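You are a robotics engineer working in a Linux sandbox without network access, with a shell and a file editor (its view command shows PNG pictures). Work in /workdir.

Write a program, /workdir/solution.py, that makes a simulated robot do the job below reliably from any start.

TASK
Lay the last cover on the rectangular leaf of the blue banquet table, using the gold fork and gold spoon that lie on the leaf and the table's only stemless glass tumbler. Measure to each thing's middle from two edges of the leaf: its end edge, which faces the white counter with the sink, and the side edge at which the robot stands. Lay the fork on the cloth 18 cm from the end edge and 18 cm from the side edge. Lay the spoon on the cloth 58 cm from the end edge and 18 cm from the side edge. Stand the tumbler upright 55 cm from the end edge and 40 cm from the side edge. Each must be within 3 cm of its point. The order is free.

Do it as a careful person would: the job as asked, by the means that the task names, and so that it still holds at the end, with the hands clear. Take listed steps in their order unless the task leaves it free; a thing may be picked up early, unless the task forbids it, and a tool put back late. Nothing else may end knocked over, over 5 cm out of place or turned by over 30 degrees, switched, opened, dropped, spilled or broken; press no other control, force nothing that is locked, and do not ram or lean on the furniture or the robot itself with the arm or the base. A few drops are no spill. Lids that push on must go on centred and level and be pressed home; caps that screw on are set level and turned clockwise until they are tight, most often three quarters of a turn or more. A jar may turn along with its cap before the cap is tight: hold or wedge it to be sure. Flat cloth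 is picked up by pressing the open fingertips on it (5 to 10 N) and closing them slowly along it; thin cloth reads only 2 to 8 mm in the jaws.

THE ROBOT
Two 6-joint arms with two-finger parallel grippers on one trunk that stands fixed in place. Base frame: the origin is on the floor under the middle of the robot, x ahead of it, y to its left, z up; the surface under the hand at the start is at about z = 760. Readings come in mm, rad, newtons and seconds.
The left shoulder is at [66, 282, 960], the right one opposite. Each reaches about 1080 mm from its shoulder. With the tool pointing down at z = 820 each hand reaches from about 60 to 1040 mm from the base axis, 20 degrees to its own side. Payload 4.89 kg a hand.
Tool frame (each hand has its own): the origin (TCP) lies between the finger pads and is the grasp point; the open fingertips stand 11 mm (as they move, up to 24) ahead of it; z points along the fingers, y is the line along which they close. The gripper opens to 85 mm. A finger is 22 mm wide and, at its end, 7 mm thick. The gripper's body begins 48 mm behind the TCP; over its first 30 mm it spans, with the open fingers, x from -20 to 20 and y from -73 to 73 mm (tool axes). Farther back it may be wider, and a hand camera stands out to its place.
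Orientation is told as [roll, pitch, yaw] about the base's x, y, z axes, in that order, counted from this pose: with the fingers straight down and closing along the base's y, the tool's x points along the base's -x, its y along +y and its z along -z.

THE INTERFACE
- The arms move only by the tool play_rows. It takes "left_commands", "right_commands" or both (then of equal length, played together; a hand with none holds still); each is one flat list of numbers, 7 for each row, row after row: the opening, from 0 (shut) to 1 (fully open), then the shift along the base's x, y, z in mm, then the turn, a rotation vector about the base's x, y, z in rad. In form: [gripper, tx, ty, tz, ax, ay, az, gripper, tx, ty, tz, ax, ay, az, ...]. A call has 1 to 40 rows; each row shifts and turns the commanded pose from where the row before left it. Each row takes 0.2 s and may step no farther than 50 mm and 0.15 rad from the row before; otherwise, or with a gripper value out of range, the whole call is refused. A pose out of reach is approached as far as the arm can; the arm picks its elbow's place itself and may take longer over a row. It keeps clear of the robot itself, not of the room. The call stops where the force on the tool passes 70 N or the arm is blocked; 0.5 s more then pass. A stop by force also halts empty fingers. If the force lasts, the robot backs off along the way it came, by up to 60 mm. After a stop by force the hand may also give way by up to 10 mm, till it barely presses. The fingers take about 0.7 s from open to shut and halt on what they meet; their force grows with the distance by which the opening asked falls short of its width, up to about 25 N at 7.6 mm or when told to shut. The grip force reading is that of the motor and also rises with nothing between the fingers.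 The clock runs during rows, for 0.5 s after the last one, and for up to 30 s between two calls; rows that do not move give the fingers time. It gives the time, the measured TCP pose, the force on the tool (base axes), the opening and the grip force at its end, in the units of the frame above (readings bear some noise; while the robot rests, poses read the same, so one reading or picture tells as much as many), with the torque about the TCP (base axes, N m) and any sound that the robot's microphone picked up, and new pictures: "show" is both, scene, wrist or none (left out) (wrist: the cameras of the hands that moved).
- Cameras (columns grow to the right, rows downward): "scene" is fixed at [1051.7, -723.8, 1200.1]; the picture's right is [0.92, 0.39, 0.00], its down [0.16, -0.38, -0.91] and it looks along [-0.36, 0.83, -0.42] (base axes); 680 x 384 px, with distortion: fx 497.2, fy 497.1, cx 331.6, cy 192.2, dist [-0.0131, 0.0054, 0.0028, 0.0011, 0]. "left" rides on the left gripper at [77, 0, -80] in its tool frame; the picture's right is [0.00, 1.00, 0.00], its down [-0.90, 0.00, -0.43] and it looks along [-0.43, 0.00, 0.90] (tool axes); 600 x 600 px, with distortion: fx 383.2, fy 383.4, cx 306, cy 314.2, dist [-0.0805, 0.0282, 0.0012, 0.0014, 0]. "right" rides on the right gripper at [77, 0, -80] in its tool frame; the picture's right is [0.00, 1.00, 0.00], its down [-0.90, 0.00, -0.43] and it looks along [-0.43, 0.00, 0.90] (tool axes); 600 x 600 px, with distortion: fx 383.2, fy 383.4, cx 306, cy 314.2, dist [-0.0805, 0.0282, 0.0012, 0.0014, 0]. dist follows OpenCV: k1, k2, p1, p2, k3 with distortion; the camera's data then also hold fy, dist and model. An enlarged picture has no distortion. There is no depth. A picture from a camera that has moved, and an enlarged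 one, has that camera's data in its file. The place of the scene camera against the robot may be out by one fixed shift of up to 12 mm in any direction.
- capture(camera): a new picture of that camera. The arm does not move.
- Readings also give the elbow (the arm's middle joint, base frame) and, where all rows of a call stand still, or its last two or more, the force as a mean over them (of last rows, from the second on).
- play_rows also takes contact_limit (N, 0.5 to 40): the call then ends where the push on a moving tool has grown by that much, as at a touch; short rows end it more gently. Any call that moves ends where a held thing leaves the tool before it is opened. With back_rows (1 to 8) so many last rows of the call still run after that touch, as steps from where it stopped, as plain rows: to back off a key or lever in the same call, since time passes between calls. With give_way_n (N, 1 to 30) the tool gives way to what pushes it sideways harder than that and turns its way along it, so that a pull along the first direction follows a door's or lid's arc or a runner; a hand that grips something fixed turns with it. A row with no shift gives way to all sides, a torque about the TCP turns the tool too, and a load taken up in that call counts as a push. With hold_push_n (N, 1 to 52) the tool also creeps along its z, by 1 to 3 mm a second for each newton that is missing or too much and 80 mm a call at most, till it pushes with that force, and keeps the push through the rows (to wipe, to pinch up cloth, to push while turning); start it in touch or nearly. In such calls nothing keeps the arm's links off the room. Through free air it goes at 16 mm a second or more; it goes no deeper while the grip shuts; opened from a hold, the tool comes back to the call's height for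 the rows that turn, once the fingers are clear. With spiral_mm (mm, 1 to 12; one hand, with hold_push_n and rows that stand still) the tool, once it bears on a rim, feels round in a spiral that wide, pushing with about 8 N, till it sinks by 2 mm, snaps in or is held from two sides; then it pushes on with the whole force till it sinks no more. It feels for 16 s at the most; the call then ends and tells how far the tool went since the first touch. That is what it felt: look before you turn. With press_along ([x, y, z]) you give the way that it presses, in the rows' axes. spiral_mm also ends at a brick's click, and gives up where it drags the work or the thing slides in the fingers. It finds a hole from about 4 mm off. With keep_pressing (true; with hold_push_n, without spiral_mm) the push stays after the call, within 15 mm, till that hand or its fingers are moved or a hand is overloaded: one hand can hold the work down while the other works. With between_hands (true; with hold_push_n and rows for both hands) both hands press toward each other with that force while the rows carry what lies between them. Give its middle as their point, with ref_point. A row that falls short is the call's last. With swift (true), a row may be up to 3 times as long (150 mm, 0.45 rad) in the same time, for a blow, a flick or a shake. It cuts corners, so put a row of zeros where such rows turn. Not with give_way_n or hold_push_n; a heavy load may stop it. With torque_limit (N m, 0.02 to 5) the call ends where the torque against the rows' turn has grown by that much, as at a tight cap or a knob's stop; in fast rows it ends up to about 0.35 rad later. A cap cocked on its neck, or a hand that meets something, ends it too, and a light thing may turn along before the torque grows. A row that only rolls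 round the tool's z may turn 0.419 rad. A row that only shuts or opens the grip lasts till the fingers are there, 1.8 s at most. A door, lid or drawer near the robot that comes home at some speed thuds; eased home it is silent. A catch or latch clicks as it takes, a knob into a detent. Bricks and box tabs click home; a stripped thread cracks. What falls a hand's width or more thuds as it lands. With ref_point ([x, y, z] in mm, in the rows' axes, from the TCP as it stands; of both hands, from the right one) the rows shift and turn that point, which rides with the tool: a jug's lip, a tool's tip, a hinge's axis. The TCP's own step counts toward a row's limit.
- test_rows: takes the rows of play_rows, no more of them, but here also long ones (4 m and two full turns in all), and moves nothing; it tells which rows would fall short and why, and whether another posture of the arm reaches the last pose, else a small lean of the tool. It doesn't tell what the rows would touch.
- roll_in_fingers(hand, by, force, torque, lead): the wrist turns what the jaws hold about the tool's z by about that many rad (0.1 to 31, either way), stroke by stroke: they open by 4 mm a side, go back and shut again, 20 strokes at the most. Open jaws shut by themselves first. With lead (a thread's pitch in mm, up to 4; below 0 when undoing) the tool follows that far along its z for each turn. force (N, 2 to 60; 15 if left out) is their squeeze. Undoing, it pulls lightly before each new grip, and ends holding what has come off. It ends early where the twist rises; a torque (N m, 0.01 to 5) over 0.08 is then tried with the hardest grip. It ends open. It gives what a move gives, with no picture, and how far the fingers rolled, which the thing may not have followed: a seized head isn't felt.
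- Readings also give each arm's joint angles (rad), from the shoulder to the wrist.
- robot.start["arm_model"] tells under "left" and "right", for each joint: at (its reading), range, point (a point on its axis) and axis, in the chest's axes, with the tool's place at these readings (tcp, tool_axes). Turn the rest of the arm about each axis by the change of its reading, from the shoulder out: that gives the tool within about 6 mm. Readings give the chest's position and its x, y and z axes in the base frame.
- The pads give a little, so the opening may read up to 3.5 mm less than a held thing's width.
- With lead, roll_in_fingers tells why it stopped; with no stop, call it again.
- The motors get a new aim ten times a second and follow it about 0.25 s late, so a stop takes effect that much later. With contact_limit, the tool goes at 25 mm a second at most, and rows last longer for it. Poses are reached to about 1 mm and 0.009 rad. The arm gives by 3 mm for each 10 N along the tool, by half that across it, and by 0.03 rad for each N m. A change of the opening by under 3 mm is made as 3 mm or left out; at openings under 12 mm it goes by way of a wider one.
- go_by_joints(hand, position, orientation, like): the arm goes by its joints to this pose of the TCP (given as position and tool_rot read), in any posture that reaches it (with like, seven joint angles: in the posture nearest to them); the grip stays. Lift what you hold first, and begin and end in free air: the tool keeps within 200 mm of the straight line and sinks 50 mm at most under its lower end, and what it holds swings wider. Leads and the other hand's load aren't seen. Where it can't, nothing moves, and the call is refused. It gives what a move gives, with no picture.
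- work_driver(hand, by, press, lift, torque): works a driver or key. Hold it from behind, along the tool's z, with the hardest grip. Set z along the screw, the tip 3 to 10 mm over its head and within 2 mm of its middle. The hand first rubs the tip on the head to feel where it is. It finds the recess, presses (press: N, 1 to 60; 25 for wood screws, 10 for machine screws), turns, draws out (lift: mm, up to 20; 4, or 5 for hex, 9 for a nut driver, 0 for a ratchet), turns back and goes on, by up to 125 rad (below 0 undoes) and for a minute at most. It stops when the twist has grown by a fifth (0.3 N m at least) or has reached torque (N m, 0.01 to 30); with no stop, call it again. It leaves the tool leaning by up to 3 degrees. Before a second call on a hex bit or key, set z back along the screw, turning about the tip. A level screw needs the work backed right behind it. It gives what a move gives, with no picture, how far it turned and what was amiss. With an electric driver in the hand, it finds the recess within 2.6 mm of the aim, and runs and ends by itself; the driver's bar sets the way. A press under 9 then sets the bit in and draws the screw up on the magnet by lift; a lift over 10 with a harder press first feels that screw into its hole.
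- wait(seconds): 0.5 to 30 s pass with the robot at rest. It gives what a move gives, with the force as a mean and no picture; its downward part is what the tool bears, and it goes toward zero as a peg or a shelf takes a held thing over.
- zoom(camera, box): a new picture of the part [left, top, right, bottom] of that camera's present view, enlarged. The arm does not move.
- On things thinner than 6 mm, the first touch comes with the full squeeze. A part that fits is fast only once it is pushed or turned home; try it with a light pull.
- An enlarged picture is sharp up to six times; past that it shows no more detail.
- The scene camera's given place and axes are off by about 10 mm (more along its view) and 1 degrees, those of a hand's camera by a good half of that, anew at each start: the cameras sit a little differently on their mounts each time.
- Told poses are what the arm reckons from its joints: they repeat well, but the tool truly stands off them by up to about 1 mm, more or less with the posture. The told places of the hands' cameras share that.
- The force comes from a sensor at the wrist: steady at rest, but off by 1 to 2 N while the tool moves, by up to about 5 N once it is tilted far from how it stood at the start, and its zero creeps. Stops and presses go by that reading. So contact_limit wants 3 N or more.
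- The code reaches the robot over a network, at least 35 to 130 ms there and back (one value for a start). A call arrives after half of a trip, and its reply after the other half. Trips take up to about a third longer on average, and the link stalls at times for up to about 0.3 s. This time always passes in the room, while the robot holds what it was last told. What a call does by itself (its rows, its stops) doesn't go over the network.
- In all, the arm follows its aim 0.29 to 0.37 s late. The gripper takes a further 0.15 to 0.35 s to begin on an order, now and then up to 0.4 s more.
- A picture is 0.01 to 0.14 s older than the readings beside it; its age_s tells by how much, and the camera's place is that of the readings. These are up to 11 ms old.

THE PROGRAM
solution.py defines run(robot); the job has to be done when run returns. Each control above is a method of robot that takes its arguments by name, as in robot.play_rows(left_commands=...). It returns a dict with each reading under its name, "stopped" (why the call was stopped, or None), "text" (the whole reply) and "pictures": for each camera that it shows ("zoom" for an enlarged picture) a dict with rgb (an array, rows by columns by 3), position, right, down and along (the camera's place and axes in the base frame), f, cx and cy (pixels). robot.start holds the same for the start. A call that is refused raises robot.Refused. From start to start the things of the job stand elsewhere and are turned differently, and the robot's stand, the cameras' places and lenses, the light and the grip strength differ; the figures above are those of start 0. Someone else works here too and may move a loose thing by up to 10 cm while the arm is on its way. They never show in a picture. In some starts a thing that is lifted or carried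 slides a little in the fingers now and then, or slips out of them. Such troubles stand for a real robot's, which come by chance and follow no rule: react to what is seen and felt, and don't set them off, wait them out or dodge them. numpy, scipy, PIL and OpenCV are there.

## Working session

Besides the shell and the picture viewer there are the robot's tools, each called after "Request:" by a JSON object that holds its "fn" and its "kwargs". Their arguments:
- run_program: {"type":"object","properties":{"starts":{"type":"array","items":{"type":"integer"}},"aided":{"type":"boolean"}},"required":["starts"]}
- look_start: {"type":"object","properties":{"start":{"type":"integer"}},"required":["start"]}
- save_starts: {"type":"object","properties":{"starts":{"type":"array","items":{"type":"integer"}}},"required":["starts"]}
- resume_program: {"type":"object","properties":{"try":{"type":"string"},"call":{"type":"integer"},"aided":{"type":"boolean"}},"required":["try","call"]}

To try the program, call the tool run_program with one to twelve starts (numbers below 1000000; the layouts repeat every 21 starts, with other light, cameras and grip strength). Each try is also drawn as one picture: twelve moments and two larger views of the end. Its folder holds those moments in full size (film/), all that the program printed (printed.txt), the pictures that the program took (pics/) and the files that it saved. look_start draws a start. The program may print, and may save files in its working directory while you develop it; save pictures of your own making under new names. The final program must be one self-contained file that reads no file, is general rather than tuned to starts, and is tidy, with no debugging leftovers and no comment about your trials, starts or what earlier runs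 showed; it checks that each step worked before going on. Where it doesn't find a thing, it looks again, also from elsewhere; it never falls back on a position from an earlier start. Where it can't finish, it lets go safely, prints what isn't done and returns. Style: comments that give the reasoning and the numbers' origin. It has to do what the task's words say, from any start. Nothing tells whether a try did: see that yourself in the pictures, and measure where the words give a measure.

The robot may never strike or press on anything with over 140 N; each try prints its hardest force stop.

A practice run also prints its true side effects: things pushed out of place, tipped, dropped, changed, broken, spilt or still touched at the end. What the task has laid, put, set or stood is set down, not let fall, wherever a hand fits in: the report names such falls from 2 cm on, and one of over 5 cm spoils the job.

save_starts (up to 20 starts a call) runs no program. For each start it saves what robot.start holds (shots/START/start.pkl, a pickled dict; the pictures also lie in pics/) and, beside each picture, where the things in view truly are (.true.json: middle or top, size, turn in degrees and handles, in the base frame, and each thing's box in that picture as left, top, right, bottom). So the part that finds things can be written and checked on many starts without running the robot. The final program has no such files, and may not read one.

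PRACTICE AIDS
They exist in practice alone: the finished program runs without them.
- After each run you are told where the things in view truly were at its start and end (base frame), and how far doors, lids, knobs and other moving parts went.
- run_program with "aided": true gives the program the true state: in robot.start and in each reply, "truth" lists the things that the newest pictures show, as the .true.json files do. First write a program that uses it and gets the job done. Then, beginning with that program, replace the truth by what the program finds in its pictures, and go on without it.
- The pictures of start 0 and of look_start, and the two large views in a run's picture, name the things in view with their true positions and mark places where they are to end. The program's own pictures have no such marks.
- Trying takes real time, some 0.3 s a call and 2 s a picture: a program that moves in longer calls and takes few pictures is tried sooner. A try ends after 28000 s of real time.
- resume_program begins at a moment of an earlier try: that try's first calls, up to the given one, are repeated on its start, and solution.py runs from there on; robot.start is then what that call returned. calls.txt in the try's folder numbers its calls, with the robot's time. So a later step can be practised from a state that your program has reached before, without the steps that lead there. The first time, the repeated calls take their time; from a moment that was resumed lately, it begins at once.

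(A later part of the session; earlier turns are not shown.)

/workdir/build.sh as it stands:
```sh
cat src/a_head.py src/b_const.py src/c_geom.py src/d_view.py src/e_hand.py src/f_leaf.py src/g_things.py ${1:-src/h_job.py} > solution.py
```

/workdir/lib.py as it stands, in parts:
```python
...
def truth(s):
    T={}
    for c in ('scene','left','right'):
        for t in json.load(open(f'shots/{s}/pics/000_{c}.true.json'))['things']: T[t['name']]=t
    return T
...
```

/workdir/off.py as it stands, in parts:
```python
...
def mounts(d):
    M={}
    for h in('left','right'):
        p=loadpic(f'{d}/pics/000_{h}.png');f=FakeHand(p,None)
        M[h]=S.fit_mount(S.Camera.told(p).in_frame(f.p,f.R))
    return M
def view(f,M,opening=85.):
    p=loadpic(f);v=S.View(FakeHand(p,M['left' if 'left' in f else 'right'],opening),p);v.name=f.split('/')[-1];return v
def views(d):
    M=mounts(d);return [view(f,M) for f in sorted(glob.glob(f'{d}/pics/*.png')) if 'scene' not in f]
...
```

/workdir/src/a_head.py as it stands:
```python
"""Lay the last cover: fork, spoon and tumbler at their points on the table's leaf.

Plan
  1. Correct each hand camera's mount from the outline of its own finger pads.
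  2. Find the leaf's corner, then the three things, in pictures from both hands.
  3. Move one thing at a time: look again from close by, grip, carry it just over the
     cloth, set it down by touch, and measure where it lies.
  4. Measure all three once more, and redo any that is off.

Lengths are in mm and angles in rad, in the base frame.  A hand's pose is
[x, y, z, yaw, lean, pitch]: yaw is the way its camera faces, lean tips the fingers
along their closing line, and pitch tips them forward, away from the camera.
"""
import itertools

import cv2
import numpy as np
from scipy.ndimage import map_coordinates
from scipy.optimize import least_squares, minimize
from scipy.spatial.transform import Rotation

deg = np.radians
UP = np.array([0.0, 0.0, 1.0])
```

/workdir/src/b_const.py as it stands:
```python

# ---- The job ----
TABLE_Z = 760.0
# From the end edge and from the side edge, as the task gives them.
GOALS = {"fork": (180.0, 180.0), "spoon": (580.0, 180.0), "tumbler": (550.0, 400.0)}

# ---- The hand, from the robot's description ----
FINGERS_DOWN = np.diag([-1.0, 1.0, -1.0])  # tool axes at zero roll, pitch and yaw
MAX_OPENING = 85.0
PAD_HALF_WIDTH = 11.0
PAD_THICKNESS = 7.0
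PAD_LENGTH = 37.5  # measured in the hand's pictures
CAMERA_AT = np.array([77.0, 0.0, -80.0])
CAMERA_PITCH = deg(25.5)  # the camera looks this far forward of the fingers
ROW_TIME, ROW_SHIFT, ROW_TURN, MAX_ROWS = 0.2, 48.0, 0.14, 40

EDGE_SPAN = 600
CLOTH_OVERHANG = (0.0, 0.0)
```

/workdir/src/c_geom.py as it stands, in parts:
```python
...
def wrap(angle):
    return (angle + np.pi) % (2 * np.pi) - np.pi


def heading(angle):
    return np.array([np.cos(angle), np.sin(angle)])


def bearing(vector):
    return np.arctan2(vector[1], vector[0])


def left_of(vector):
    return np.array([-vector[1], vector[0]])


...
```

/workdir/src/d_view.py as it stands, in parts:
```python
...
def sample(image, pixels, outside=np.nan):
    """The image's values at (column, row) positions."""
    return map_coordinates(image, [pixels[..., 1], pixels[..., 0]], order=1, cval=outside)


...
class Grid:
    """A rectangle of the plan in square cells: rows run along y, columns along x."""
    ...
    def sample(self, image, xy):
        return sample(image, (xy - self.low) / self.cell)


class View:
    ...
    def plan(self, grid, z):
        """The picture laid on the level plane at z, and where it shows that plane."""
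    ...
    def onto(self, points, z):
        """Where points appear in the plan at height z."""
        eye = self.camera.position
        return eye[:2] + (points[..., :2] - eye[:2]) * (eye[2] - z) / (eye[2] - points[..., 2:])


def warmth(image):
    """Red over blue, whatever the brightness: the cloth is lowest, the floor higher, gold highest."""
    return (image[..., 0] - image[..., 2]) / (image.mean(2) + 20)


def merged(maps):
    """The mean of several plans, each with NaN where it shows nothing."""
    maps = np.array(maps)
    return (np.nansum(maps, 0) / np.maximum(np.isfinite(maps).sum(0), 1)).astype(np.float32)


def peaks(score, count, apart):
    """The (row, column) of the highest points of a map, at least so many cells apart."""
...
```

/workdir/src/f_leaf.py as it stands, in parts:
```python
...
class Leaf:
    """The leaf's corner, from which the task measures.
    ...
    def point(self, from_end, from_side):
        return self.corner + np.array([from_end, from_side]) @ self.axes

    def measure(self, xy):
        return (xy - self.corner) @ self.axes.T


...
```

```bash
cd /workdir && for f in e_hand f_leaf z_survey; do echo "#### $f"; cat src/$f.py; done; echo '#### off'; cat off.py; echo '#### lib'; cat lib.py; echo '### sheet'; cat sheet.py
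```

```text
#### e_hand


# ======================================================================================
# Arms
# ======================================================================================

class Setback(Exception):
    """A step did not go as planned; the message says what was seen or felt."""


class Hand:
    """One arm with its gripper and camera."""

    def __init__(self, robot, side):
        self.robot, self.side = robot, side
        self.outward = 1 if side == "left" else -1
        self.reading = robot.start
        self.opening = MAX_OPENING
        self.mount = np.zeros(6)

        # The arm is two links in an upright plane and a wrist that is set off beside it.
        model = robot.start["arm_model"][side]
        chest, origin = np.array(robot.start["chest axes"]), robot.start["chest position"]
        points, axes = np.array(model["point"]) @ chest + origin, np.array(model["axis"]) @ chest
        wrist = points[5] + axes[5] * ((points[6] - points[5]) @ axes[5])
        self.base = np.r_[points[0, :2], points[1, 2]]
        self.wrist_offset = (wrist - self.base) @ axes[1]
        self.upper_arm, self.forearm, self.wrist_link = (
            np.linalg.norm(np.cross(link, axes[1]))
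            for link in (points[3] - points[1], points[4] - points[3], wrist - points[4]))
        self.tool_length = np.linalg.norm(np.array(model["tcp"]) @ chest + origin - wrist)
        self.pose = self.measured_pose()

    def read(self, name):
        return self.reading[f"{self.side}_{name}"]

    def measured_axes(self):
        return Rotation.from_euler("xyz", self.read("tool_rot")).as_matrix() @ FINGERS_DOWN

    def measured_pose(self):
        turn = Rotation.from_matrix(self.measured_axes() @ FINGERS_DOWN)
        yaw, lean, pitch = turn.as_euler("ZXY")
        return self.unwound(np.r_[self.read("position"), yaw, lean, -pitch])

    def outlook(self, point):
        """The direction from the arm's base to a point."""
        return bearing(point[:2] - self.base[:2])

    def unwound(self, pose):
        """The same pose, its yaw counted from the middle of the last joint's range."""
        middle = self.outlook(pose)
        return np.r_[pose[:3], middle + wrap(pose[3] - middle), pose[4:]]

    def joints(self, pose):
        """The arm at a pose: reach to spare, last joint's angle, and its bends' places."""
        axes = tool_axes(pose)
        wrist = pose[:3] - self.tool_length * axes[:, 2]
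        radius = max(np.linalg.norm((wrist - self.base)[:2]), abs(self.wrist_offset))
        ahead = at_height(heading(self.outlook(wrist) - np.arcsin(self.wrist_offset / radius)), 0)
        beside = at_height(left_of(ahead), 0)
        link = np.cross(axes[:, 2], beside)
        link /= np.linalg.norm(link)
        knuckle = wrist - self.wrist_link * link
        forearm_end = knuckle - self.wrist_offset * beside
        spare = self.upper_arm + self.forearm - np.linalg.norm(forearm_end - self.base)
        roll = np.arctan2(link @ axes[:, 1], -link @ axes[:, 0])
        return spare, roll, np.array([forearm_end, knuckle, wrist])

    def reaches(self, pose, spare=3.0):
        """Whether the pose is in reach, short of the last joint's stop at 2.97 rad."""
        left, roll, _ = self.joints(pose)
        return left >= spare and abs(roll) < 2.8

    def drawn_in(self, pose):
        """The pose, moved toward the arm's base as far as it takes to reach it."""
        inward = at_height(-heading(self.outlook(pose)), 0)
        for _ in range(200):
            if self.joints(pose)[0] >= 2.0:
                break
            pose = shifted(pose, 2 * inward)
        return pose

    def path(self, targets, speed):
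        """One pose a row from the present pose through the targets, easing in and out."""
        poses, last = [], self.pose
        for target in map(self.unwound, targets):
            change = target - last
            step = min(speed * ROW_TIME, ROW_SHIFT)
            # Turning is slowed along with shifting; no row may pass the limits of play_rows.
            turn = min(ROW_TURN, step / 200)
            length = max(np.linalg.norm(change[:3]) / step, np.linalg.norm(change[3:]) / turn)
            if length > 0.01:
                weights = np.ones(int(np.ceil(length)) + 1)
                weights[[0, -1]] = 0.5
                poses += [self.drawn_in(last + share * change)
                          for share in np.cumsum(weights) / weights.sum()]
            last = target
        return poses

    def rows(self, poses):
        numbers = []
        for before, after in zip([self.pose, *poses], poses):
            turn = Rotation.from_matrix(tool_axes(after) @ tool_axes(before).T).as_rotvec()
            numbers += [self.opening / MAX_OPENING, *(after - before)[:3], *turn]
        return [float(number) for number in numbers]

    def move(self, *targets, speed=240.0, settle=0, **options):
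        """Go through the targets; returns why the move was stopped, or None."""
        return play({self: self.path(targets, speed)}, settle, **options)

    def calibrate(self, picture):
        camera = Camera.told(picture).in_frame(np.array(self.read("position")),
                                               self.measured_axes())
        mount = fit_mount(camera)
        if mount is not None:
            self.mount = mount
        return mount is not None


def play(paths, settle=0, **options):
    """Play the paths of one or both hands together, then some still rows."""
    count = max(len(path) for path in paths.values()) + settle
    paths = {hand: path + [(path or [hand.pose])[-1]] * (count - len(path))
             for hand, path in paths.items()}
    for first in range(0, count, MAX_ROWS):
        parts = {hand: path[first:first + MAX_ROWS] for hand, path in paths.items()}
        commands = {f"{hand.side}_commands": hand.rows(part) for hand, part in parts.items()}
        reply = next(iter(paths)).robot.play_rows(**commands, **options)
        for hand, part in parts.items():
            hand.reading = reply
            # Rows count from the commanded pose, which a stop brings back to the tool.
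            hand.pose = hand.measured_pose() if reply["stopped"] else part[-1]
        if reply["stopped"]:
            return reply["stopped"]
    return None
#### f_leaf


# ======================================================================================
# Finding the leaf
# ======================================================================================

class Leaf:
    """The leaf's corner, from which the task measures.

    Seen from above, the end edge leaves that corner a quarter turn to the left of the side
    edge.  That holds wherever round the corner the robot stands.
    """

    def __init__(self, corner, angle):
        self.corner, self.angle = corner, angle
        self.axes = np.array([heading(angle), left_of(heading(angle))])

    def point(self, from_end, from_side):
        return self.corner + np.array([from_end, from_side]) @ self.axes

    def measure(self, xy):
        return (xy - self.corner) @ self.axes.T


def brink_points(view):
    """Places where the cloth ends sharply against the warmer floor, and their outward normals.

    Only edges that face away from the camera count: from there the hanging cloth is hidden
    and the outline is the top's own.  The borders of sunlight are too soft to pass.
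    """
    grid = Grid(view.camera.position[:2] - 600, view.camera.position[:2] + 600, 1.5)
    image, seen = view.plan(grid, TABLE_Z)
    tone = cv2.GaussianBlur(warmth(image), (0, 0), 1.2)
    tone[cv2.erode(seen.astype(np.uint8), np.ones((7, 7))) == 0] = np.nan
    slope = np.stack(np.gradient(tone, grid.cell)[::-1], -1)
    steepness = np.nan_to_num(np.linalg.norm(slope, axis=2))
    steep = steepness > 0.006
    points, normals = grid.points[steep], slope[steep] / steepness[steep, None]
    keep = ((points - view.camera.position[:2]) * normals).sum(1) > (
        np.tan(deg(8)) * (view.camera.position[2] - TABLE_Z))
    for side in (-1, 1):
        keep &= steepness[steep] >= grid.sample(steepness, points + side * grid.cell * normals)
    # A step, not a line: tile joints and cutlery have the same ground on both sides.
    for gap in (8, 20):
        keep &= (grid.sample(tone, points + gap * normals)
                 - grid.sample(tone, points - gap * normals)) > 0.03
    return points[keep], normals[keep]


def find_leaf(views):
    """The leaf, from the best pair of square edges that end in one corner; else None."""
    points, normals = map(np.concatenate, zip(*[brink_points(view) for view in views]))

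    def facing(angle):
        return points[normals @ heading(angle) > np.cos(deg(20))]

    def lines(angle):
        """Offsets of the three fullest lines with this outward normal."""
        counts = np.histogram(facing(angle) @ heading(angle), np.arange(-1500, 1501, 2))[0]
        counts = cv2.GaussianBlur(counts[None].astype(np.float32), (0, 0), 1.5)
        return [2 * column - 1499 for _, column in peaks(counts, 3, 10)]

    def on_edge(leaf, edge):
        """Points on the side edge (0) or the end edge (1), and how far from the corner."""
        near = facing(bearing(-leaf.axes[1 - edge]))
        local = leaf.measure(near)
        close = abs(local[:, 1 - edge]) < 6
        return near[close], local[close, edge]

    def seen_lengths(leaf):
        """How much of each edge shows, less what runs on past the corner, in mm."""
        lengths = []
        for edge in (0, 1):
            counts = np.histogram(on_edge(leaf, edge)[1], np.arange(-200, EDGE_SPAN + 1, 10))[0]
            lengths.append(10 * ((counts[20:] > 2).sum() - 2 * (counts[:18] > 2).sum()))
        return lengths

    # The table lies ahead of the robot, so the corner opens away from it.
    guesses = [Leaf(-end * heading(angle) - side * left_of(heading(angle)), angle)
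               for angle in deg(np.arange(-135, 45, 1.0))
               for end in lines(angle + np.pi) for side in lines(angle - np.pi / 2)]
    leaf = max(guesses, key=lambda g: np.prod(np.maximum(seen_lengths(g), 0)))
    if min(seen_lengths(leaf)) < 200:
        return None
    for _ in range(2):
        side, end = (near[(along > 20) & (along < EDGE_SPAN)]
                     for near, along in (on_edge(leaf, 0), on_edge(leaf, 1)))

        def misses(x):
            trial = Leaf(x[:2], x[2])
            return np.r_[trial.measure(side)[:, 1], trial.measure(end)[:, 0]]

        x = least_squares(misses, [*leaf.corner, leaf.angle], loss="soft_l1").x
        leaf = Leaf(x[:2], x[2])
    return Leaf(leaf.point(*CLOTH_OVERHANG), leaf.angle)
#### z_survey


def run(robot):
    L, R = Hand(robot, "left"), Hand(robot, "right")
    P = lambda x, y, z, pitch, yaw=0: np.array([x, y, z, deg(yaw), 0, deg(pitch)], float)
    play({L: L.path([shifted(L.pose, [0, 0, 1080 - L.pose[2]])], 240), R: R.path([shifted(R.pose, [0, 0, 1080 - R.pose[2]])], 240)})
    for a, b in ((P(570, 60, 1095, -25), P(570, -380, 1095, -25)), (P(725, 300, 1095, -25), P(725, -150, 1095, -25)),
                 (P(730, 260, 1130, 0), P(730, -220, 1130, 0)), (P(850, 260, 1130, 15), P(850, -300, 1130, 15))):
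        s = play({L: L.path([a], 240), R: R.path([b], 240)}, 1, show="wrist")
        e = max(abs(h.measured_pose() - h.pose)[:3].max() for h in (L, R))
        if s or e > 1.5: print(s, e)
#### off
import glob,time,numpy as np,cv2,pickle,os
import solution as S
from lib import load,truth,loadpic
from kin import leaf as trueleaf
from scipy.spatial.transform import Rotation as Rot
NOM=np.array([[0,1,0],[-.9027,0,-.4302],[-.4302,0,.9027]]).T
class FakeHand:
    def __init__(s,p,mount,opening=85.):
        c=S.Camera.told(p);s.R=c.axes@NOM.T;s.p=c.position-s.R@[77,0,-80.8];s.mount=mount;s.o=opening
    def read(s,n): return s.p if n=='position' else s.o
    def measured_axes(s): return s.R
def mounts(d):
    M={}
    for h in('left','right'):
        p=loadpic(f'{d}/pics/000_{h}.png');f=FakeHand(p,None)
        M[h]=S.fit_mount(S.Camera.told(p).in_frame(f.p,f.R))
    return M
def view(f,M,opening=85.):
    p=loadpic(f);v=S.View(FakeHand(p,M['left' if 'left' in f else 'right'],opening),p);v.name=f.split('/')[-1];return v
def views(d):
    M=mounts(d);return [view(f,M) for f in sorted(glob.glob(f'{d}/pics/*.png')) if 'scene' not in f]
np.set_printoptions(precision=1,suppress=True,linewidth=200)
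#### lib
import pickle,cv2,numpy as np,json
def load(s): return pickle.load(open(f'shots/{s}/start.pkl','rb'))
def truth(s):
    T={}
    for c in ('scene','left','right'):
        for t in json.load(open(f'shots/{s}/pics/000_{c}.true.json'))['things']: T[t['name']]=t
    return T
def project(p,X):
    X=np.asarray(X,float)-np.asarray(p['position'])
    z=X@np.asarray(p['along']);x=X@np.asarray(p['right'])/z;y=X@np.asarray(p['down'])/z
    k1,k2,p1,p2,k3=p.get('dist',[0]*5)
    r2=x*x+y*y;g=1+r2*(k1+r2*(k2+r2*k3))
    u=x*g+2*p1*x*y+p2*(r2+2*x*x);v=y*g+p1*(r2+2*y*y)+2*p2*x*y
    bad=(z<=1)|(r2>2.5)
    return np.stack([np.where(bad,-1e4,p['f']*u+p['cx']),np.where(bad,-1e4,p.get('fy',p['f'])*v+p['cy'])],-1)
def ortho(p,x0,x1,y0,y1,z=760,res=1.):
    # rows: x growing downward; columns: y growing to the right
    xs=np.arange(x0,x1,res);ys=np.arange(y0,y1,res)
    X,Y=np.meshgrid(xs,ys,indexing='ij')
    uv=project(p,np.stack([X,Y,np.full_like(X,z)],-1)).astype(np.float32)
    return cv2.remap(p['rgb'],uv[...,0],uv[...,1],cv2.INTER_LINEAR)
def loadpic(path):
    p=json.load(open(path[:-4]+'.json'));p['rgb']=np.ascontiguousarray(cv2.imread(path)[...,::-1])
    for k in('position','right','down','along'):p[k]=np.array(p[k])
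    return p
### sheet
import cv2,glob,numpy as np,sys
d=sys.argv[1];names=sys.argv[2].split(',');n=int(sys.argv[3]) if len(sys.argv)>3 else 4;sz=int(sys.argv[4]) if len(sys.argv)>4 else 400
fs=sorted(glob.glob(f'{d}/pics/*.png'))
fs=[f for f in fs if any(k in f.split('/')[-1] for k in names)]
ims=[]
for f in fs:
    a=cv2.imread(f);k=sz/max(a.shape[:2]);a=cv2.resize(a,None,fx=k,fy=k,interpolation=cv2.INTER_AREA);b=np.zeros((sz,sz,3),np.uint8);b[:a.shape[0],:a.shape[1]]=a
    cv2.putText(b,f.split('/')[-1][:-4],(4,16),0,.5,(0,0,255),1);ims.append(b)
ims+=[ims[0]*0]*(-len(ims)%n)
cv2.imwrite('tmp/a.png',np.vstack([np.hstack(ims[i:i+n]) for i in range(0,len(ims),n)]))
```

```bash
cd /workdir && cat kin.py; echo; cat t6.py; ls runs; ls runs/009_start0 runs/009_start0/pics; python -c "
from lib import *
import json
T=truth(0)
for k,v in T.items(): print(k,{a:b for a,b in v.items() if a!='name'})
"; ls runs/005_start0/pics runs/006_start1/pics runs/007_start1/pics runs/008_start1/pics | grep png | tr '\n' ' '
```

```text
from lib import *
from scipy.spatial.transform import Rotation as Rot
R0=np.diag([-1.,1,-1]);UP=np.array([0,0,1.])
def ori(az,tilt,roll=0): return Rot.from_euler('ZYZ',[az,-tilt,roll]).as_matrix()@R0
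class Arm:
    def __init__(s,start,h):
        m=start['arm_model'][h];C=np.array(start['chest axes']).T;c=np.array(start['chest position'])
        P=np.array(m['point'])@C.T+c;ax=np.array(m['axis'])@C.T;tcp=C@m['tcp']+c
        s.base=np.array([*P[0,:2],P[1,2]]);n=ax[1]/np.linalg.norm(ax[1])
        flat=lambda v:np.linalg.norm(v-(v@n)*n)
        W=P[5]+ax[5]*((P[6]-P[5])@ax[5])
        s.upper,s.fore,s.wrist=flat(P[3]-P[1]),flat(P[4]-P[3]),flat(W-P[4])
        s.off=(W-s.base)@n;s.offf=(P[4]-s.base)@n;s.tool=np.linalg.norm(tcp-W)
    def solve(s,p,R):
        z=R[:,2];W=p-s.tool*z;d=W-s.base;r=np.hypot(*d[:2])
        a=np.arctan2(d[1],d[0])-np.arcsin(np.clip(s.off/r,-1,1))
        u=np.array([np.cos(a),np.sin(a),0]);n=np.cross(UP,u)
        k=np.cross(z,n);sk=np.linalg.norm(k);k/=sk
        P6=W-s.wrist*k;P5=P6-(s.off-s.offf)*n
        x,y=(P5-s.base)@u,P5[2]-s.base[2];D=np.hypot(x,y)
        e=np.arctan2(y,x)+np.arccos(np.clip((s.upper**2+D*D-s.fore**2)/(2*s.upper*D),-1,1))
        E=s.base+s.upper*(np.cos(e)*u+np.sin(e)*UP)+s.offf*n
        return s.upper+s.fore-D,E,P5,P6,W,n
    def balls(s,p,R):
        sp,E,P5,P6,W,n=s.solve(p,R)
        B=[(*(E+t*(P5-E)),45) for t in np.linspace(0,1,12)]
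        o=np.sign(s.off)*n
        B+=[(*(P5+t*o),45) for t in(-20,40,80,127)]
        k=(W-P6)/s.wrist
        B+=[(*(P6+t*k),45) for t in(-20,50,100)]
        B+=[(*(p-t*R[:,2]),45) for t in(262,200,150,100)]
        B+=[(*(p+R@[85,0,-95]),35)]
        return sp,np.array(B)
def clear(B,c,r,top):
    dh=np.maximum(np.hypot(*(B[:,:2]-c).T)-r,0);dv=np.maximum(B[:,2]-top,0)
    return (np.hypot(dh,dv)-B[:,3]).min()
def leaf(s):
    T=truth(s)
    if T['dinner fork']['yaw']==0: return np.array([335.,-150]),np.array([1.,0]),np.array([0,1.])
    return np.array([600.,T['charger plate']['centre'][1]+962]),np.array([0,-1.]),np.array([1.,0])
if __name__=='__main__':
    d=load(0);A={h:Arm(d,h) for h in('left','right')};print(vars(A['left']),vars(A['right']))
    print(A['right'].solve(np.array([800.3,-302,900.2]),ori(0,.695)))
    for tl,x in((0,980),(20,1060),(40,1120),(55,1140)): print(tl,[round(A['left'].solve(np.array([x-e,300,835.]),ori(0,np.radians(tl)))[0],1) for e in(0,10)])
    for s in range(21):
        T=truth(s);O,ea,eb=leaf(s);L=lambda a,b:O+a*ea+b*eb
        g=np.array(T['water glass']['centre'][:2]);goal=L(550,400);h='left' if ea[0] else 'right';arm=A[h]
        obs=[(L(1187,30),39,965),(L(971,30),45,835),(L(515,827),28,940)]
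        def best(p,tl):
            o=[];az0=np.arctan2(*(p-arm.base[:2])[::-1])
            for ph in range(-60,61,5):
                sp,B=arm.balls(np.r_[p,845],ori(az0+np.radians(ph),np.radians(tl)))
                if sp>4:o.append((round(min(clear(B,*x) for x in obs)),ph,round(sp)))
            return max(o) if o else None
        r=[(tl,best(g,tl),best(goal,tl)) for tl in range(0,66,5)]
        print(s,round(np.linalg.norm(g-arm.base[:2])),round(np.linalg.norm(goal-arm.base[:2])),'min tilt',[min([x[0] for x in r if x[i]],default=None) for i in(1,2)],[(t,a) for t,a,b in r if a and b][:3])
        if s in(7,13):print('   goal',[(t,b) for t,a,b in r if a and b][:3])
        for nm,G in(('dinner fork',L(180,180)),('soup spoon',L(580,180))):
            c=np.array(T[nm]['centre'][:2]);o={}
            for hh,ar in A.items():
                mt=lambda p:min([t for t in range(0,61,1) if ar.solve(np.r_[p,775],ori(np.arctan2(*(p-ar.base[:2])[::-1]),np.radians(t)))[0]>3],default=None)
                o[hh[0]]=(mt(c),mt(G))
            if min((99 if None in v else max(v)) for v in o.values())>0: print('      ',nm,c,o)

from off import *
for d in sorted(glob.glob('runs/009_*')):
    s=int(d.split('start')[1]);V=views(d);t=time.process_time();L=S.find_leaf(V[2:]);t=time.process_time()-t
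    O,ea,eb=trueleaf(s%21);T=S.Leaf(O,S.bearing(ea))
    print(s,T.measure(L.corner),round(np.degrees(L.angle-T.angle),2),round(t,1),end='  ')
    for v in V:
        P,N=S.brink_points(v);q=T.measure(P);c=T.measure(v.camera.position[:2]);h=v.camera.position[2]-760
        for e in(0,1):
            k=(abs(q[:,1-e]+12)<22)&(q[:,e]>0)&(q[:,e]<600)&(N@T.axes[1-e]<-.94)
            if k.sum()>60: print('SE'[e]+f'{np.degrees(np.arctan((c[1-e]+15)/h)):.0f}:{np.median(q[k,1-e]):.0f}({k.sum()})',end=' ')
    print()
v=V[3];o=v.rgb.astype(np.uint8).copy();o[v.clear==0]=o[v.clear==0]//2+np.array([100,0,0],np.uint8)
M=mounts('runs/007_start1');v=view('runs/007_start1/pics/013_left.png',M,26);o2=v.rgb.astype(np.uint8).copy();o2[v.clear==0]=o2[v.clear==0]//2+np.array([100,0,0],np.uint8)
cv2.imwrite('tmp/a.png',np.hstack([o,o2])[300:,:,::-1])
002_start7
003_start13
005_start0
006_start1
007_start1
008_start1
009_start0
009_start1
009_start13
009_start19
009_start2
009_start28
009_start3
009_start34
009_start4
009_start5
009_start6
009_start7
runs/009_start0:
calls.txt
film
film.png
pics
printed.txt
solution.py

runs/009_start0/pics:
000_left.json
000_left.png
000_right.json
000_right.png
000_scene.json
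000_scene.png
002_left.json
002_left.png
002_right.json
002_right.png
003_left.json
003_left.png
003_right.json
003_right.png
005_left.json
005_left.png
005_right.json
005_right.png
006_left.json
006_left.png
006_right.json
006_right.png
dinner fork {'centre': [940.0, -6.0, 767.0], 'size': [200.0, 25.0, 14.0], 'yaw': -90.0, 'tilt': 0, 'foot_top_z': [760.0, 774.0], 'box': [531, 423, 619, 437]}
square table leaf {'top': [1200.0, 110.0, 760.0], 'size': [700.0, 1200.0], 'yaw': -90.0}
soup spoon {'centre': [611.0, 143.0, 768.0], 'size': [200.0, 43.0, 16.0], 'yaw': -90.0, 'tilt': 0, 'foot_top_z': [759.0, 776.0]}
water glass {'centre': [859.0, -302.0, 802.0], 'size': [87.0, 87.0, 85.0], 'yaw': -155.0, 'tilt': 0, 'foot_top_z': [760.0, 845.0], 'box': [276, 355, 359, 456]}
napkin ring {'centre': [630.0, -506.0, 801.0], 'size': [59.0, 71.0, 68.0], 'yaw': 79.0, 'tilt': 0, 'foot_top_z': [767.0, 835.0], 'box': [22, 111, 121, 227]}
charger plate {'centre': [582.0, -497.0, 769.0], 'size': [302.0, 302.0, 19.0], 'yaw': -90.0, 'tilt': 0, 'foot_top_z': [760.0, 779.0], 'box': [-13, -5, 271, 285]}
napkin {'centre': [506.0, -472.0, 769.0], 'corners': [[689.0, -446.0, 774.0], [369.0, -381.0, 679.0], [351.0, -508.0, 694.0], [642.0, -594.0, 779.0]], 'top_z': 803.0, 'own_corners': [[611.0, -603.0, 773.0], [646.0, -410.0, 772.0], [393.0, -372.0, 665.0], [373.0, -490.0, 686.0]], 'lies_open': 0.39, 'box': [-12, -4, 211, 255]}
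000_left.png 000_right.png 000_scene.png 001_right.png 002_right.png 003_zoom.png 004_zoom.png 005_right.png 007_right.png 008_left.png 009_left.png 011_left.png 012_left.png 013_left.png 013_scene.png 014_zoom.png 015_zoom.png 000_left.png 000_right.png 000_scene.png 002_left.png 005_left.png 006_left.png 006_scene.png 007_zoom.png 008_left.png 008_scene.png 009_left.png 009_scene.png 010_left.png 011_left.png 012_left.png 012_scene.png 013_left.png 015_left.png 017_left.png 017_scene.png 018_left.png 018_scene.png 019_left.png 021_left.png 022_left.png 022_scene.png 024_right.png 025_right.png 027_right.png 027_scene.png 028_right.png 028_scene.png 029_right.png 029_scene.png 030_zoom.png 031_right.png 031_scene.png 032_right.png 032_scene.png 033_right.png 034_right.png 035_right.png 035_scene.png 000_left.png 000_right.png 000_scene.png 002_left.png 005_left.png 006_left.png 006_scene.png 007_zoom.png 008_left.png 008_scene.png 009_left.png 009_scene.png 010_left.png 011_left.png 012_left.png 012_scene.png 013_left.png 015_left.png 017_left.png 017_scene.png 018_left.png 018_scene.png 019_left.png 020_left.png 021_left.png 021_scene.png 000_left.png 000_right.png 000_scene.png 002_left.png 003_left.png 003_scene.png 004_zoom.png 005_left.png 006_left.png 007_left.png 009_left.png 010_left.png 012_left.png 013_left.png 014_left.png 015_left.png 017_left.png 018_left.png 019_left.png 021_left.png 022_left.png 023_left.png 024_left.png 026_left.png 027_left.png 028_left.png 029_left.png 031_left.png 032_left.png 033_left.png 034_left.png 036_left.png 037_left.png 
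```

```bash
cd /workdir && python sheet.py runs/009_start0 left,right 5 380
```

```text
(no output)
```

View /workdir/tmp/a.png

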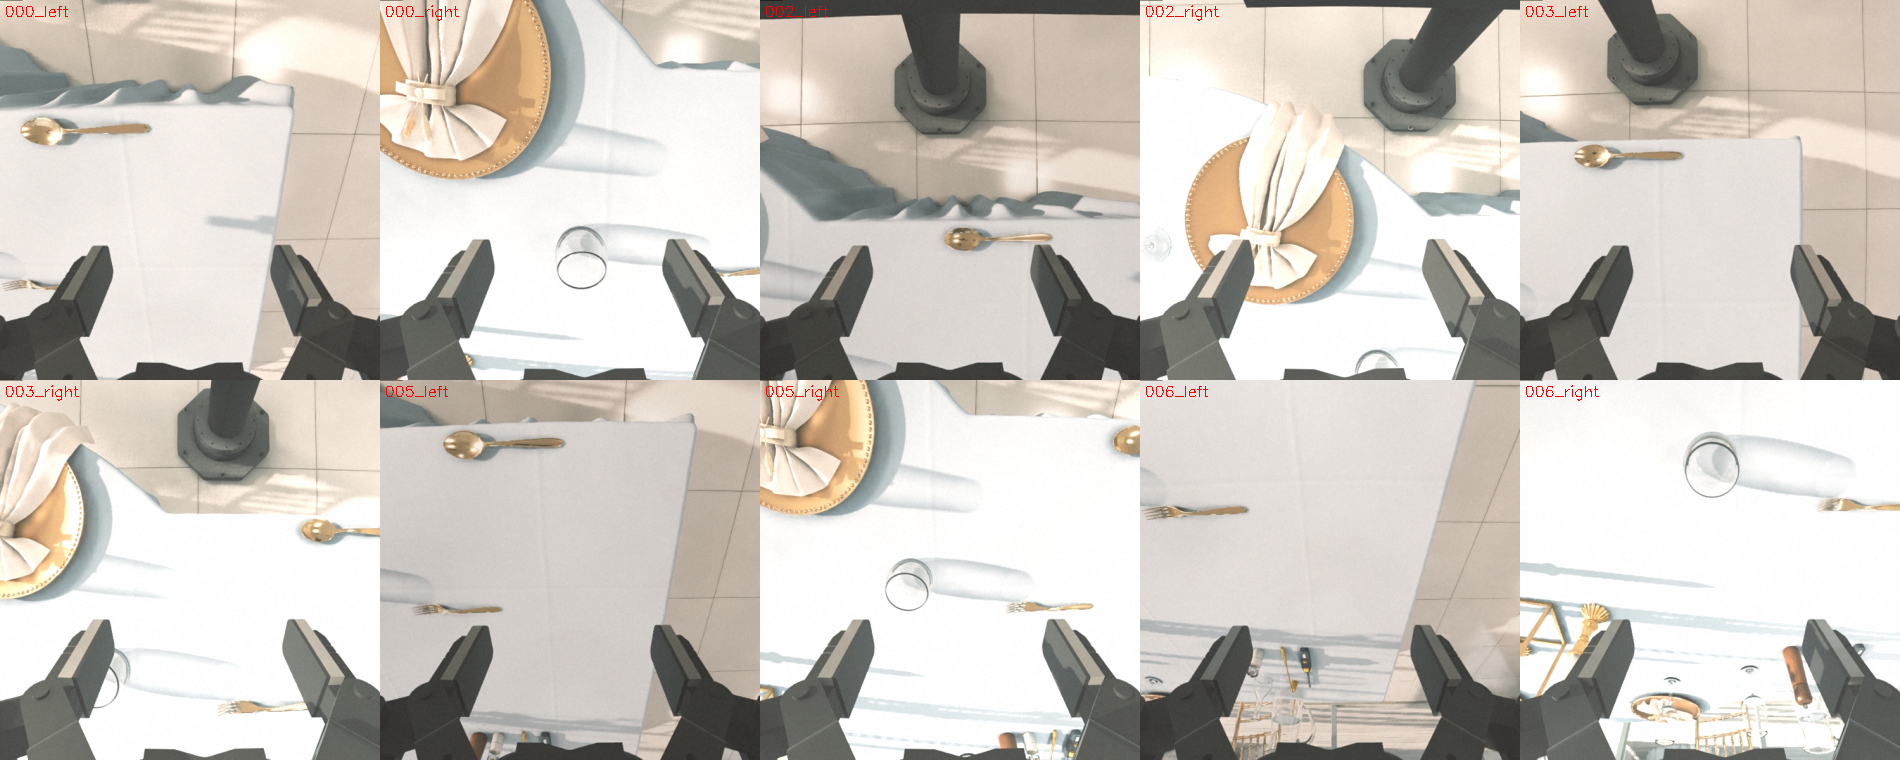

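```bash
cd /workdir && cat > src/g_things.py <<'EOF'


# ======================================================================================
# Finding the things
# ======================================================================================

class Thing:
    """Where one of the three things is; a piece of cutlery's head points along angle."""

    def __init__(self, kind, xy, angle=0.0, score=0.0):
        self.kind, self.xy, self.angle, self.score = kind, np.asarray(xy, float), angle, score

    def placed(self, local):
        """Points given in the thing's own frame, in the base frame."""
        axes = np.array([heading(self.angle), left_of(heading(self.angle))])
        return np.c_[self.xy + local[:, :2] @ axes, TABLE_Z + local[:, 2]]

    def discs(self):
        """Upright cylinders that cover the thing: rows of x, y, top and radius."""
        if self.kind == "tumbler":
            return np.array([[*self.xy, RIM_Z, TUMBLER_RADIUS]])
        along = np.linspace(-95, 95, 20)
        half_width, height = (np.interp(along, PROFILES[self.kind][0], row)
                              for row in PROFILES[self.kind][1:])
        return np.c_[self.placed(np.c_[along, 0 * along, height]), np.maximum(half_width, 6)]

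    def gap(self, other):
        """The free distance between two things, seen from above."""
        mine, theirs = self.discs()[:, None], other.discs()
        return (np.linalg.norm((mine - theirs)[..., :2], axis=2) - mine[..., 3] - theirs[:, 3]).min()


def probes(kind):
    """Points on a piece and just beside it, with weights that add up to +1 and to -1."""
    along, half_width, height = PROFILES[kind]
    grid = Grid((-112, -32), (113, 33), 2.0)
    inside = abs(grid.points[..., 1]) <= np.interp(grid.points[..., 0], along, half_width, -1, -1)
    gap = grid.cell * cv2.distanceTransform((~inside).astype(np.uint8), cv2.DIST_L2, 3)
    beside = (gap > 2) & (gap < 11)
    points = grid.points[inside | beside]
    weights = inside / inside.sum() - beside / beside.sum()
    return np.c_[points, np.interp(points[:, 0], along, height)], weights[inside | beside]


def gold_plan(view, grid):
    """How much warmer each cell is than the cloth round it, from 0 to 1; NaN where unseen."""
    image, seen = view.plan(grid, CUTLERY_Z)
    if not seen.any():
        return np.full(seen.shape, np.nan, np.float32)
    tone = warmth(image)
    # The cloth's tone is the median over 120 mm, of which a spoon's bowl fills a fifth.
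    levels = np.clip(128 + 200 * np.where(seen, tone, np.median(tone[seen])), 0, 255)
    cloth = (cv2.medianBlur(levels.astype(np.uint8), int(60 / grid.cell) * 2 + 1) - 128.0) / 200
    return np.where(seen, np.clip((tone - cloth - 0.04) / 0.15, 0, 1), np.nan).astype(np.float32)


def find_cutlery(views, grid, allowed):
    """The fork and the spoon, by kind, as far as the views show them whole in allowed cells."""
    plans = [gold_plan(view, grid) for view in views]
    shapes = {kind: probes(kind) for kind in PROFILES}

    # Roughly, on one plan for all views: the best heading of either shape in every cell.
    gold = cv2.resize(merged(plans), None, fx=0.5, fy=0.5, interpolation=cv2.INTER_AREA)
    angles = deg(np.arange(0, 360, 5.0))
    bins = (np.arange(-40, 42) - 0.5) * 2 * grid.cell
    scores = []
    for angle, (points, weights) in itertools.product(angles, shapes.values()):
        x, y, _ = Thing(None, (0, 0), angle).placed(points).T
        scores.append(cv2.filter2D(gold, -1, np.histogram2d(y, x, bins, weights=weights)[0],
                                   borderType=cv2.BORDER_CONSTANT))
    scores = np.array(scores)
    cells = grid.points[::2, ::2][:gold.shape[0], :gold.shape[1]]
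    rough = scores.max(0) * allowed(cells)

    def fitted(kind, xy, angle):
        """The best place near a guess, with the piece's heights taken into each view."""
        points, weights = shapes[kind]

        def seen_gold(x, among):
            spots = Thing(kind, x[:2], x[2] / 100).placed(points)
            return np.array([grid.sample(plan, view.onto(spots, CUTLERY_Z)) for view, plan in among])

        x = np.r_[xy, 100 * angle]
        shares = np.isfinite(seen_gold(x, zip(views, plans))).mean(1)
        among = [(views[i], plans[i]) for i in np.argsort(-shares)[:3]]
        best = minimize(lambda x: -merged(seen_gold(x, among)) @ weights, x, method="Nelder-Mead",
                        options=dict(initial_simplex=x + 5 * np.eye(4, 3), xatol=0.3, fatol=0.003))
        whole = np.isfinite(seen_gold(best.x, among)).any(0)[weights > 0].mean() > 0.9
        return Thing(kind, best.x[:2], best.x[2] / 100, -best.fun * whole)

    pieces = []
    for row, column in peaks(rough, 6, int(15 / grid.cell)):
        xy, angle = cells[row, column], angles[scores[:, row, column].argmax() // len(shapes)]
        if rough[row, column] > 0.3 and all(p.gap(Thing("fork", xy, angle)) > 0 for p in pieces):
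            piece = max((fitted(kind, xy, angle + turn) for kind in shapes for turn in (0, np.pi)),
                        key=lambda p: p.score)
            if piece.score > 0.45:
                pieces.append(piece)
    return {piece.kind: piece for piece in sorted(pieces, key=lambda p: p.score)}


def rim_plan(view, grid):
    """How much each cell at the rim's height looks like a thin dark line; NaN where unseen."""
    image, seen = view.plan(grid, RIM_Z)
    grey = np.log(image.mean(2) + 20)
    size = int(4 / grid.cell) * 2 + 1
    dark = cv2.morphologyEx(grey, cv2.MORPH_BLACKHAT, np.ones((size, size), np.uint8))
    return np.where(seen, np.clip(dark / 0.25, 0, 1), np.nan).astype(np.float32)


def find_tumbler(views, grid, allowed):
    """The tumbler, or None.

    Clear glass shows little, but its rim is a dark line.  Only a rim of this size at this
    height is a circle of the right radius in the plan, which leaves out the stemmed glasses.
    """
    plans = [rim_plan(view, grid) for view in views]
    span = np.arange(-36, 37) * grid.cell
    off_rim = abs(np.hypot(span, span[:, None]) - RIM_RADIUS)
    on, beside = off_rim < 2.5, abs(off_rim - 7) < 2
    rough = cv2.filter2D(merged(plans), -1, on / on.sum() - beside / beside.sum()) * allowed(grid.points)
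    spokes = heading(deg(np.arange(0, 360, 5.0))).T
    radii = RIM_RADIUS + np.arange(-6, 6.1, 0.5)

    def circle(plan, xy):
        """The rim's middle in one view and the share of it that shows; None if it is no rim."""
        for _ in range(2):
            dark = grid.sample(plan, xy + spokes[:, None] * radii[:, None])
            dark = cv2.blur(np.nan_to_num(dark), (5, 1))
            seen = dark.max(1) > 0.25
            if seen.mean() < 0.55:
                return None
            rim = (xy + spokes * radii[dark.argmax(1), None])[seen]
            fit = least_squares(lambda x: np.linalg.norm(rim - x[:2], axis=1) - x[2],
                                [*xy, RIM_RADIUS], loss="cauchy")
            xy = fit.x[:2]
        share = (abs(fit.fun) < 1.2).sum() / len(spokes)
        return (xy, share) if share > 0.5 and abs(fit.x[2] - RIM_RADIUS) < 2.5 else None

    found = []
    for cell in peaks(rough, 4, int(20 / grid.cell)):
        circles = [c for c in (circle(plan, grid.points[cell]) for plan in plans) if c]
        if circles:
            middles, shares = zip(*circles)
            found.append(Thing("tumbler", np.average(middles, 0, shares), score=sum(shares)))
    return max(found, key=lambda thing: thing.score, default=None)
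EOF
cat >> src/b_const.py <<'EOF'

# ---- The things, measured in close pictures ----
# Along a piece from its middle toward its head: the place, half its width, its height.
PROFILES = {
    "fork": ((-100, -90, -75, -45, -15, 0, 18, 35, 55, 100),
             (2, 6, 7, 6, 4.3, 3, 3, 7, 12, 11),
             (2, 3, 5, 8, 12, 13, 11, 7, 2, 11)),
    "spoon": ((-100, -90, -75, -45, -15, 0, 20, 33, 45, 63, 80, 92, 100),
              (2, 6, 7, 6, 4.3, 3, 3, 6, 17, 21.5, 19, 12, 2),
              (2, 3, 5, 9, 14, 15, 13, 11, 12, 13, 14, 15, 16)),
}
CUTLERY_Z = TABLE_Z + 8  # half the height of a piece
RIM_Z, RIM_RADIUS, TUMBLER_RADIUS = TABLE_Z + 84, 36.5, 43.5
EOF
sed -i 's/^CLOTH_OVERHANG.*/CLOTH_OVERHANG = (3.0, 17.0)/' src/b_const.py
sh build.sh src/z_survey.py
cat > t7.py <<'EOF'
from off import *
import sys
NM={'fork':'dinner fork','spoon':'soup spoon','tumbler':'water glass'}
for d in sorted(glob.glob('runs/009_*')):
    s=int(d.split('start')[1]);V=views(d);O,ea,eb=trueleaf(s%21);L=S.Leaf(O,S.bearing(ea));T=truth(s)
    c=np.array([L.point(a,b) for a in(-60,1250) for b in(-120,800)]);g=S.Grid(c.min(0),c.max(0),1.5)
    def allowed(p):
        q=L.measure(p);return (q[...,0]>0)&(q[...,1]>-20)&(q[...,1]<730)
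    t=time.process_time();F=S.find_cutlery(V,g,allowed);t1=time.process_time();F['tumbler']=S.find_tumbler(V,g,allowed);t2=time.process_time()
    print(s,round(t1-t,1),round(t2-t1,1),end=' | ')
    for k in NM:
        f=F.get(k)
        print(k,'NONE' if f is None else f"{(f.xy-T[NM[k]]['centre'][:2])@L.axes.T} {np.degrees(S.wrap(f.angle-L.angle)):.0f} {f.score:.2f}",end=' | ')
    print()
EOF
python t7.py
```

```text
0 1.7 0.6 | fork [-2.9  3.4] -0 0.70 | spoon [-1.3  4. ] -0 0.86 | tumbler [2.  0.3] 90 2.99 | 
1 1.7 0.6 | fork [-1.6  1.5] -0 0.77 | spoon [1.4 0.9] -0 0.92 | tumbler [0.7 0.8] 90 3.82 | 
13 1.9 0.5 | fork [-6.6  3.2] -0 0.73 | spoon [-1.8  1.8] -0 0.79 | tumbler [4.8 2.3] 0 1.00 | 
19 1.5 0.5 | fork [-2.4 -0.2] -0 0.90 | spoon [ 2.6 -0.6] -0 0.93 | tumbler [ 1.5 -0.5] 90 2.00 | 
2 1.5 0.5 | fork [-5.8 -0.5] -0 0.88 | spoon [-0.7 -0.5] -0 0.96 | tumbler [-0.9  0.5] 90 1.53 | 
28 1.8 0.6 | fork [-5.6 -1.1] -0 0.82 | spoon [-1.4 -0.9] 0 0.94 | tumbler [ 1.4 -1.2] 0 1.00 | 
3 1.6 0.5 | fork [-3.6  1.2] 0 0.83 | spoon [-0.   0.8] -0 0.93 | tumbler [0.1 0.1] 90 1.61 | 
34 1.8 0.6 | fork [-6.4  0.6] -0 0.81 | spoon [-0.8  0.9] 0 0.92 | tumbler [-0.4  0.2] 0 1.78 | 
4 1.7 0.5 | fork [-4.4  1.8] 0 0.72 | spoon [0.1 1.1] -0 0.85 | tumbler [1.8 2.1] 90 1.00 | 
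5 1.7 0.6 | fork [-5.8  0.5] 0 0.75 | spoon [0.  1.1] 0 0.86 | tumbler [0.6 2.1] 90 2.93 | 
6 1.6 0.5 | fork [-3.7  4.7] 0 0.85 | spoon [1.7 2.2] -0 0.93 | tumbler [1.1 0.5] 90 2.99 | 
7 1.7 0.5 | fork [-6.9  1.9] -0 0.85 | spoon [0.1 2.5] 0 0.92 | tumbler [3.4 1.9] 0 0.85 | 
```

```bash
cd /workdir && cat > t8.py <<'EOF'
from off import *
import sys
out=[]
for d,fs in (('runs/007_start1',['002_left','005_left','008_left','013_left']),('runs/009_start7',['005_left','006_left','003_left','005_right']),('runs/009_start0',['005_left','005_right','006_left','003_right'])):
    M=mounts(d)
    for f in fs:
        v=view(f'{d}/pics/{f}.png',M,85)
        g=S.Grid((400,-400),(1200,500),1.5)
        F=S.find_cutlery([v],g,lambda p:p[...,0]>0)
        print(d,f,{k:(t.xy,round(np.degrees(t.angle)),round(t.score,2)) for k,t in F.items()})
        for k,t in F.items():
            gg=S.Grid((-125,-35),(125,35),.5);gg.points=t.placed(np.c_[gg.points.reshape(-1,2),np.zeros(gg.points.size//2)])[:,:2].reshape(gg.points.shape)
            im,_=v.plan(gg,768);gp=np.nan_to_num(g.sample(S.gold_plan(v,g),gg.points))
            b=np.repeat((gp*255)[...,None],3,2).astype(np.uint8);im=im.astype(np.uint8)
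            al,hw,h=S.PROFILES[k];P=np.array([(a,w) for a,w in zip(al,hw)]+[(a,-w) for a,w in zip(al,hw)][::-1])
            cv2.polylines(b,[((P+[125,35])*2).astype(np.int32)],True,(255,0,0),1)
            out.append(np.vstack([im,b]))
out=out[:12];out+=[out[0]*0]*(-len(out)%3)
cv2.imwrite('tmp/a.png',np.vstack([np.hstack(out[i:i+3]) for i in range(0,len(out),3)])[...,::-1])
EOF
python t8.py
```

```text
runs/007_start1 002_left {'fork': (array([1071.4,  224.9]), 270, np.float64(0.8))}
runs/007_start1 005_left {'fork': (array([1072.2,  220.5]), 434, np.float64(0.49))}
runs/007_start1 008_left {}
runs/007_start1 013_left {'spoon': (array([735.2,  45.5]), 270, np.float64(0.91))}
runs/009_start7 005_left {'fork': (array([706.2, -72.9]), 0, np.float64(0.8)), 'spoon': (array([765.2, -21.4]), 0, np.float64(0.95))}
runs/009_start7 006_left {'fork': (array([1184.4, -142.2]), 262, np.float64(0.48)), 'spoon': (array([897.1, -26.5]), 175, np.float64(0.57))}
runs/009_start7 003_left {'fork': (array([756.2, -22.5]), 539, np.float64(0.55))}
runs/009_start7 005_right {'fork': (array([701.7, -75.4]), 0, np.float64(0.87)), 'spoon': (array([761.8, -23.5]), 0, np.float64(0.96))}
runs/009_start0 005_left {'fork': (array([943.9,  -3.6]), 270, np.float64(0.75)), 'spoon': (array([615.7, 144.3]), 270, np.float64(0.9))}
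runs/009_start0 005_right {'spoon': (array([938.5,  -5.2]), 269, np.float64(0.53))}
runs/009_start0 006_left {'fork': (array([943.7,  -1.9]), 270, np.float64(0.8))}
runs/009_start0 003_right {'spoon': (array([612.1,  10.1]), 90, np.float64(0.55)), 'fork': (array([ 582.3, -391. ]), 361, np.float64(0.58))}
```

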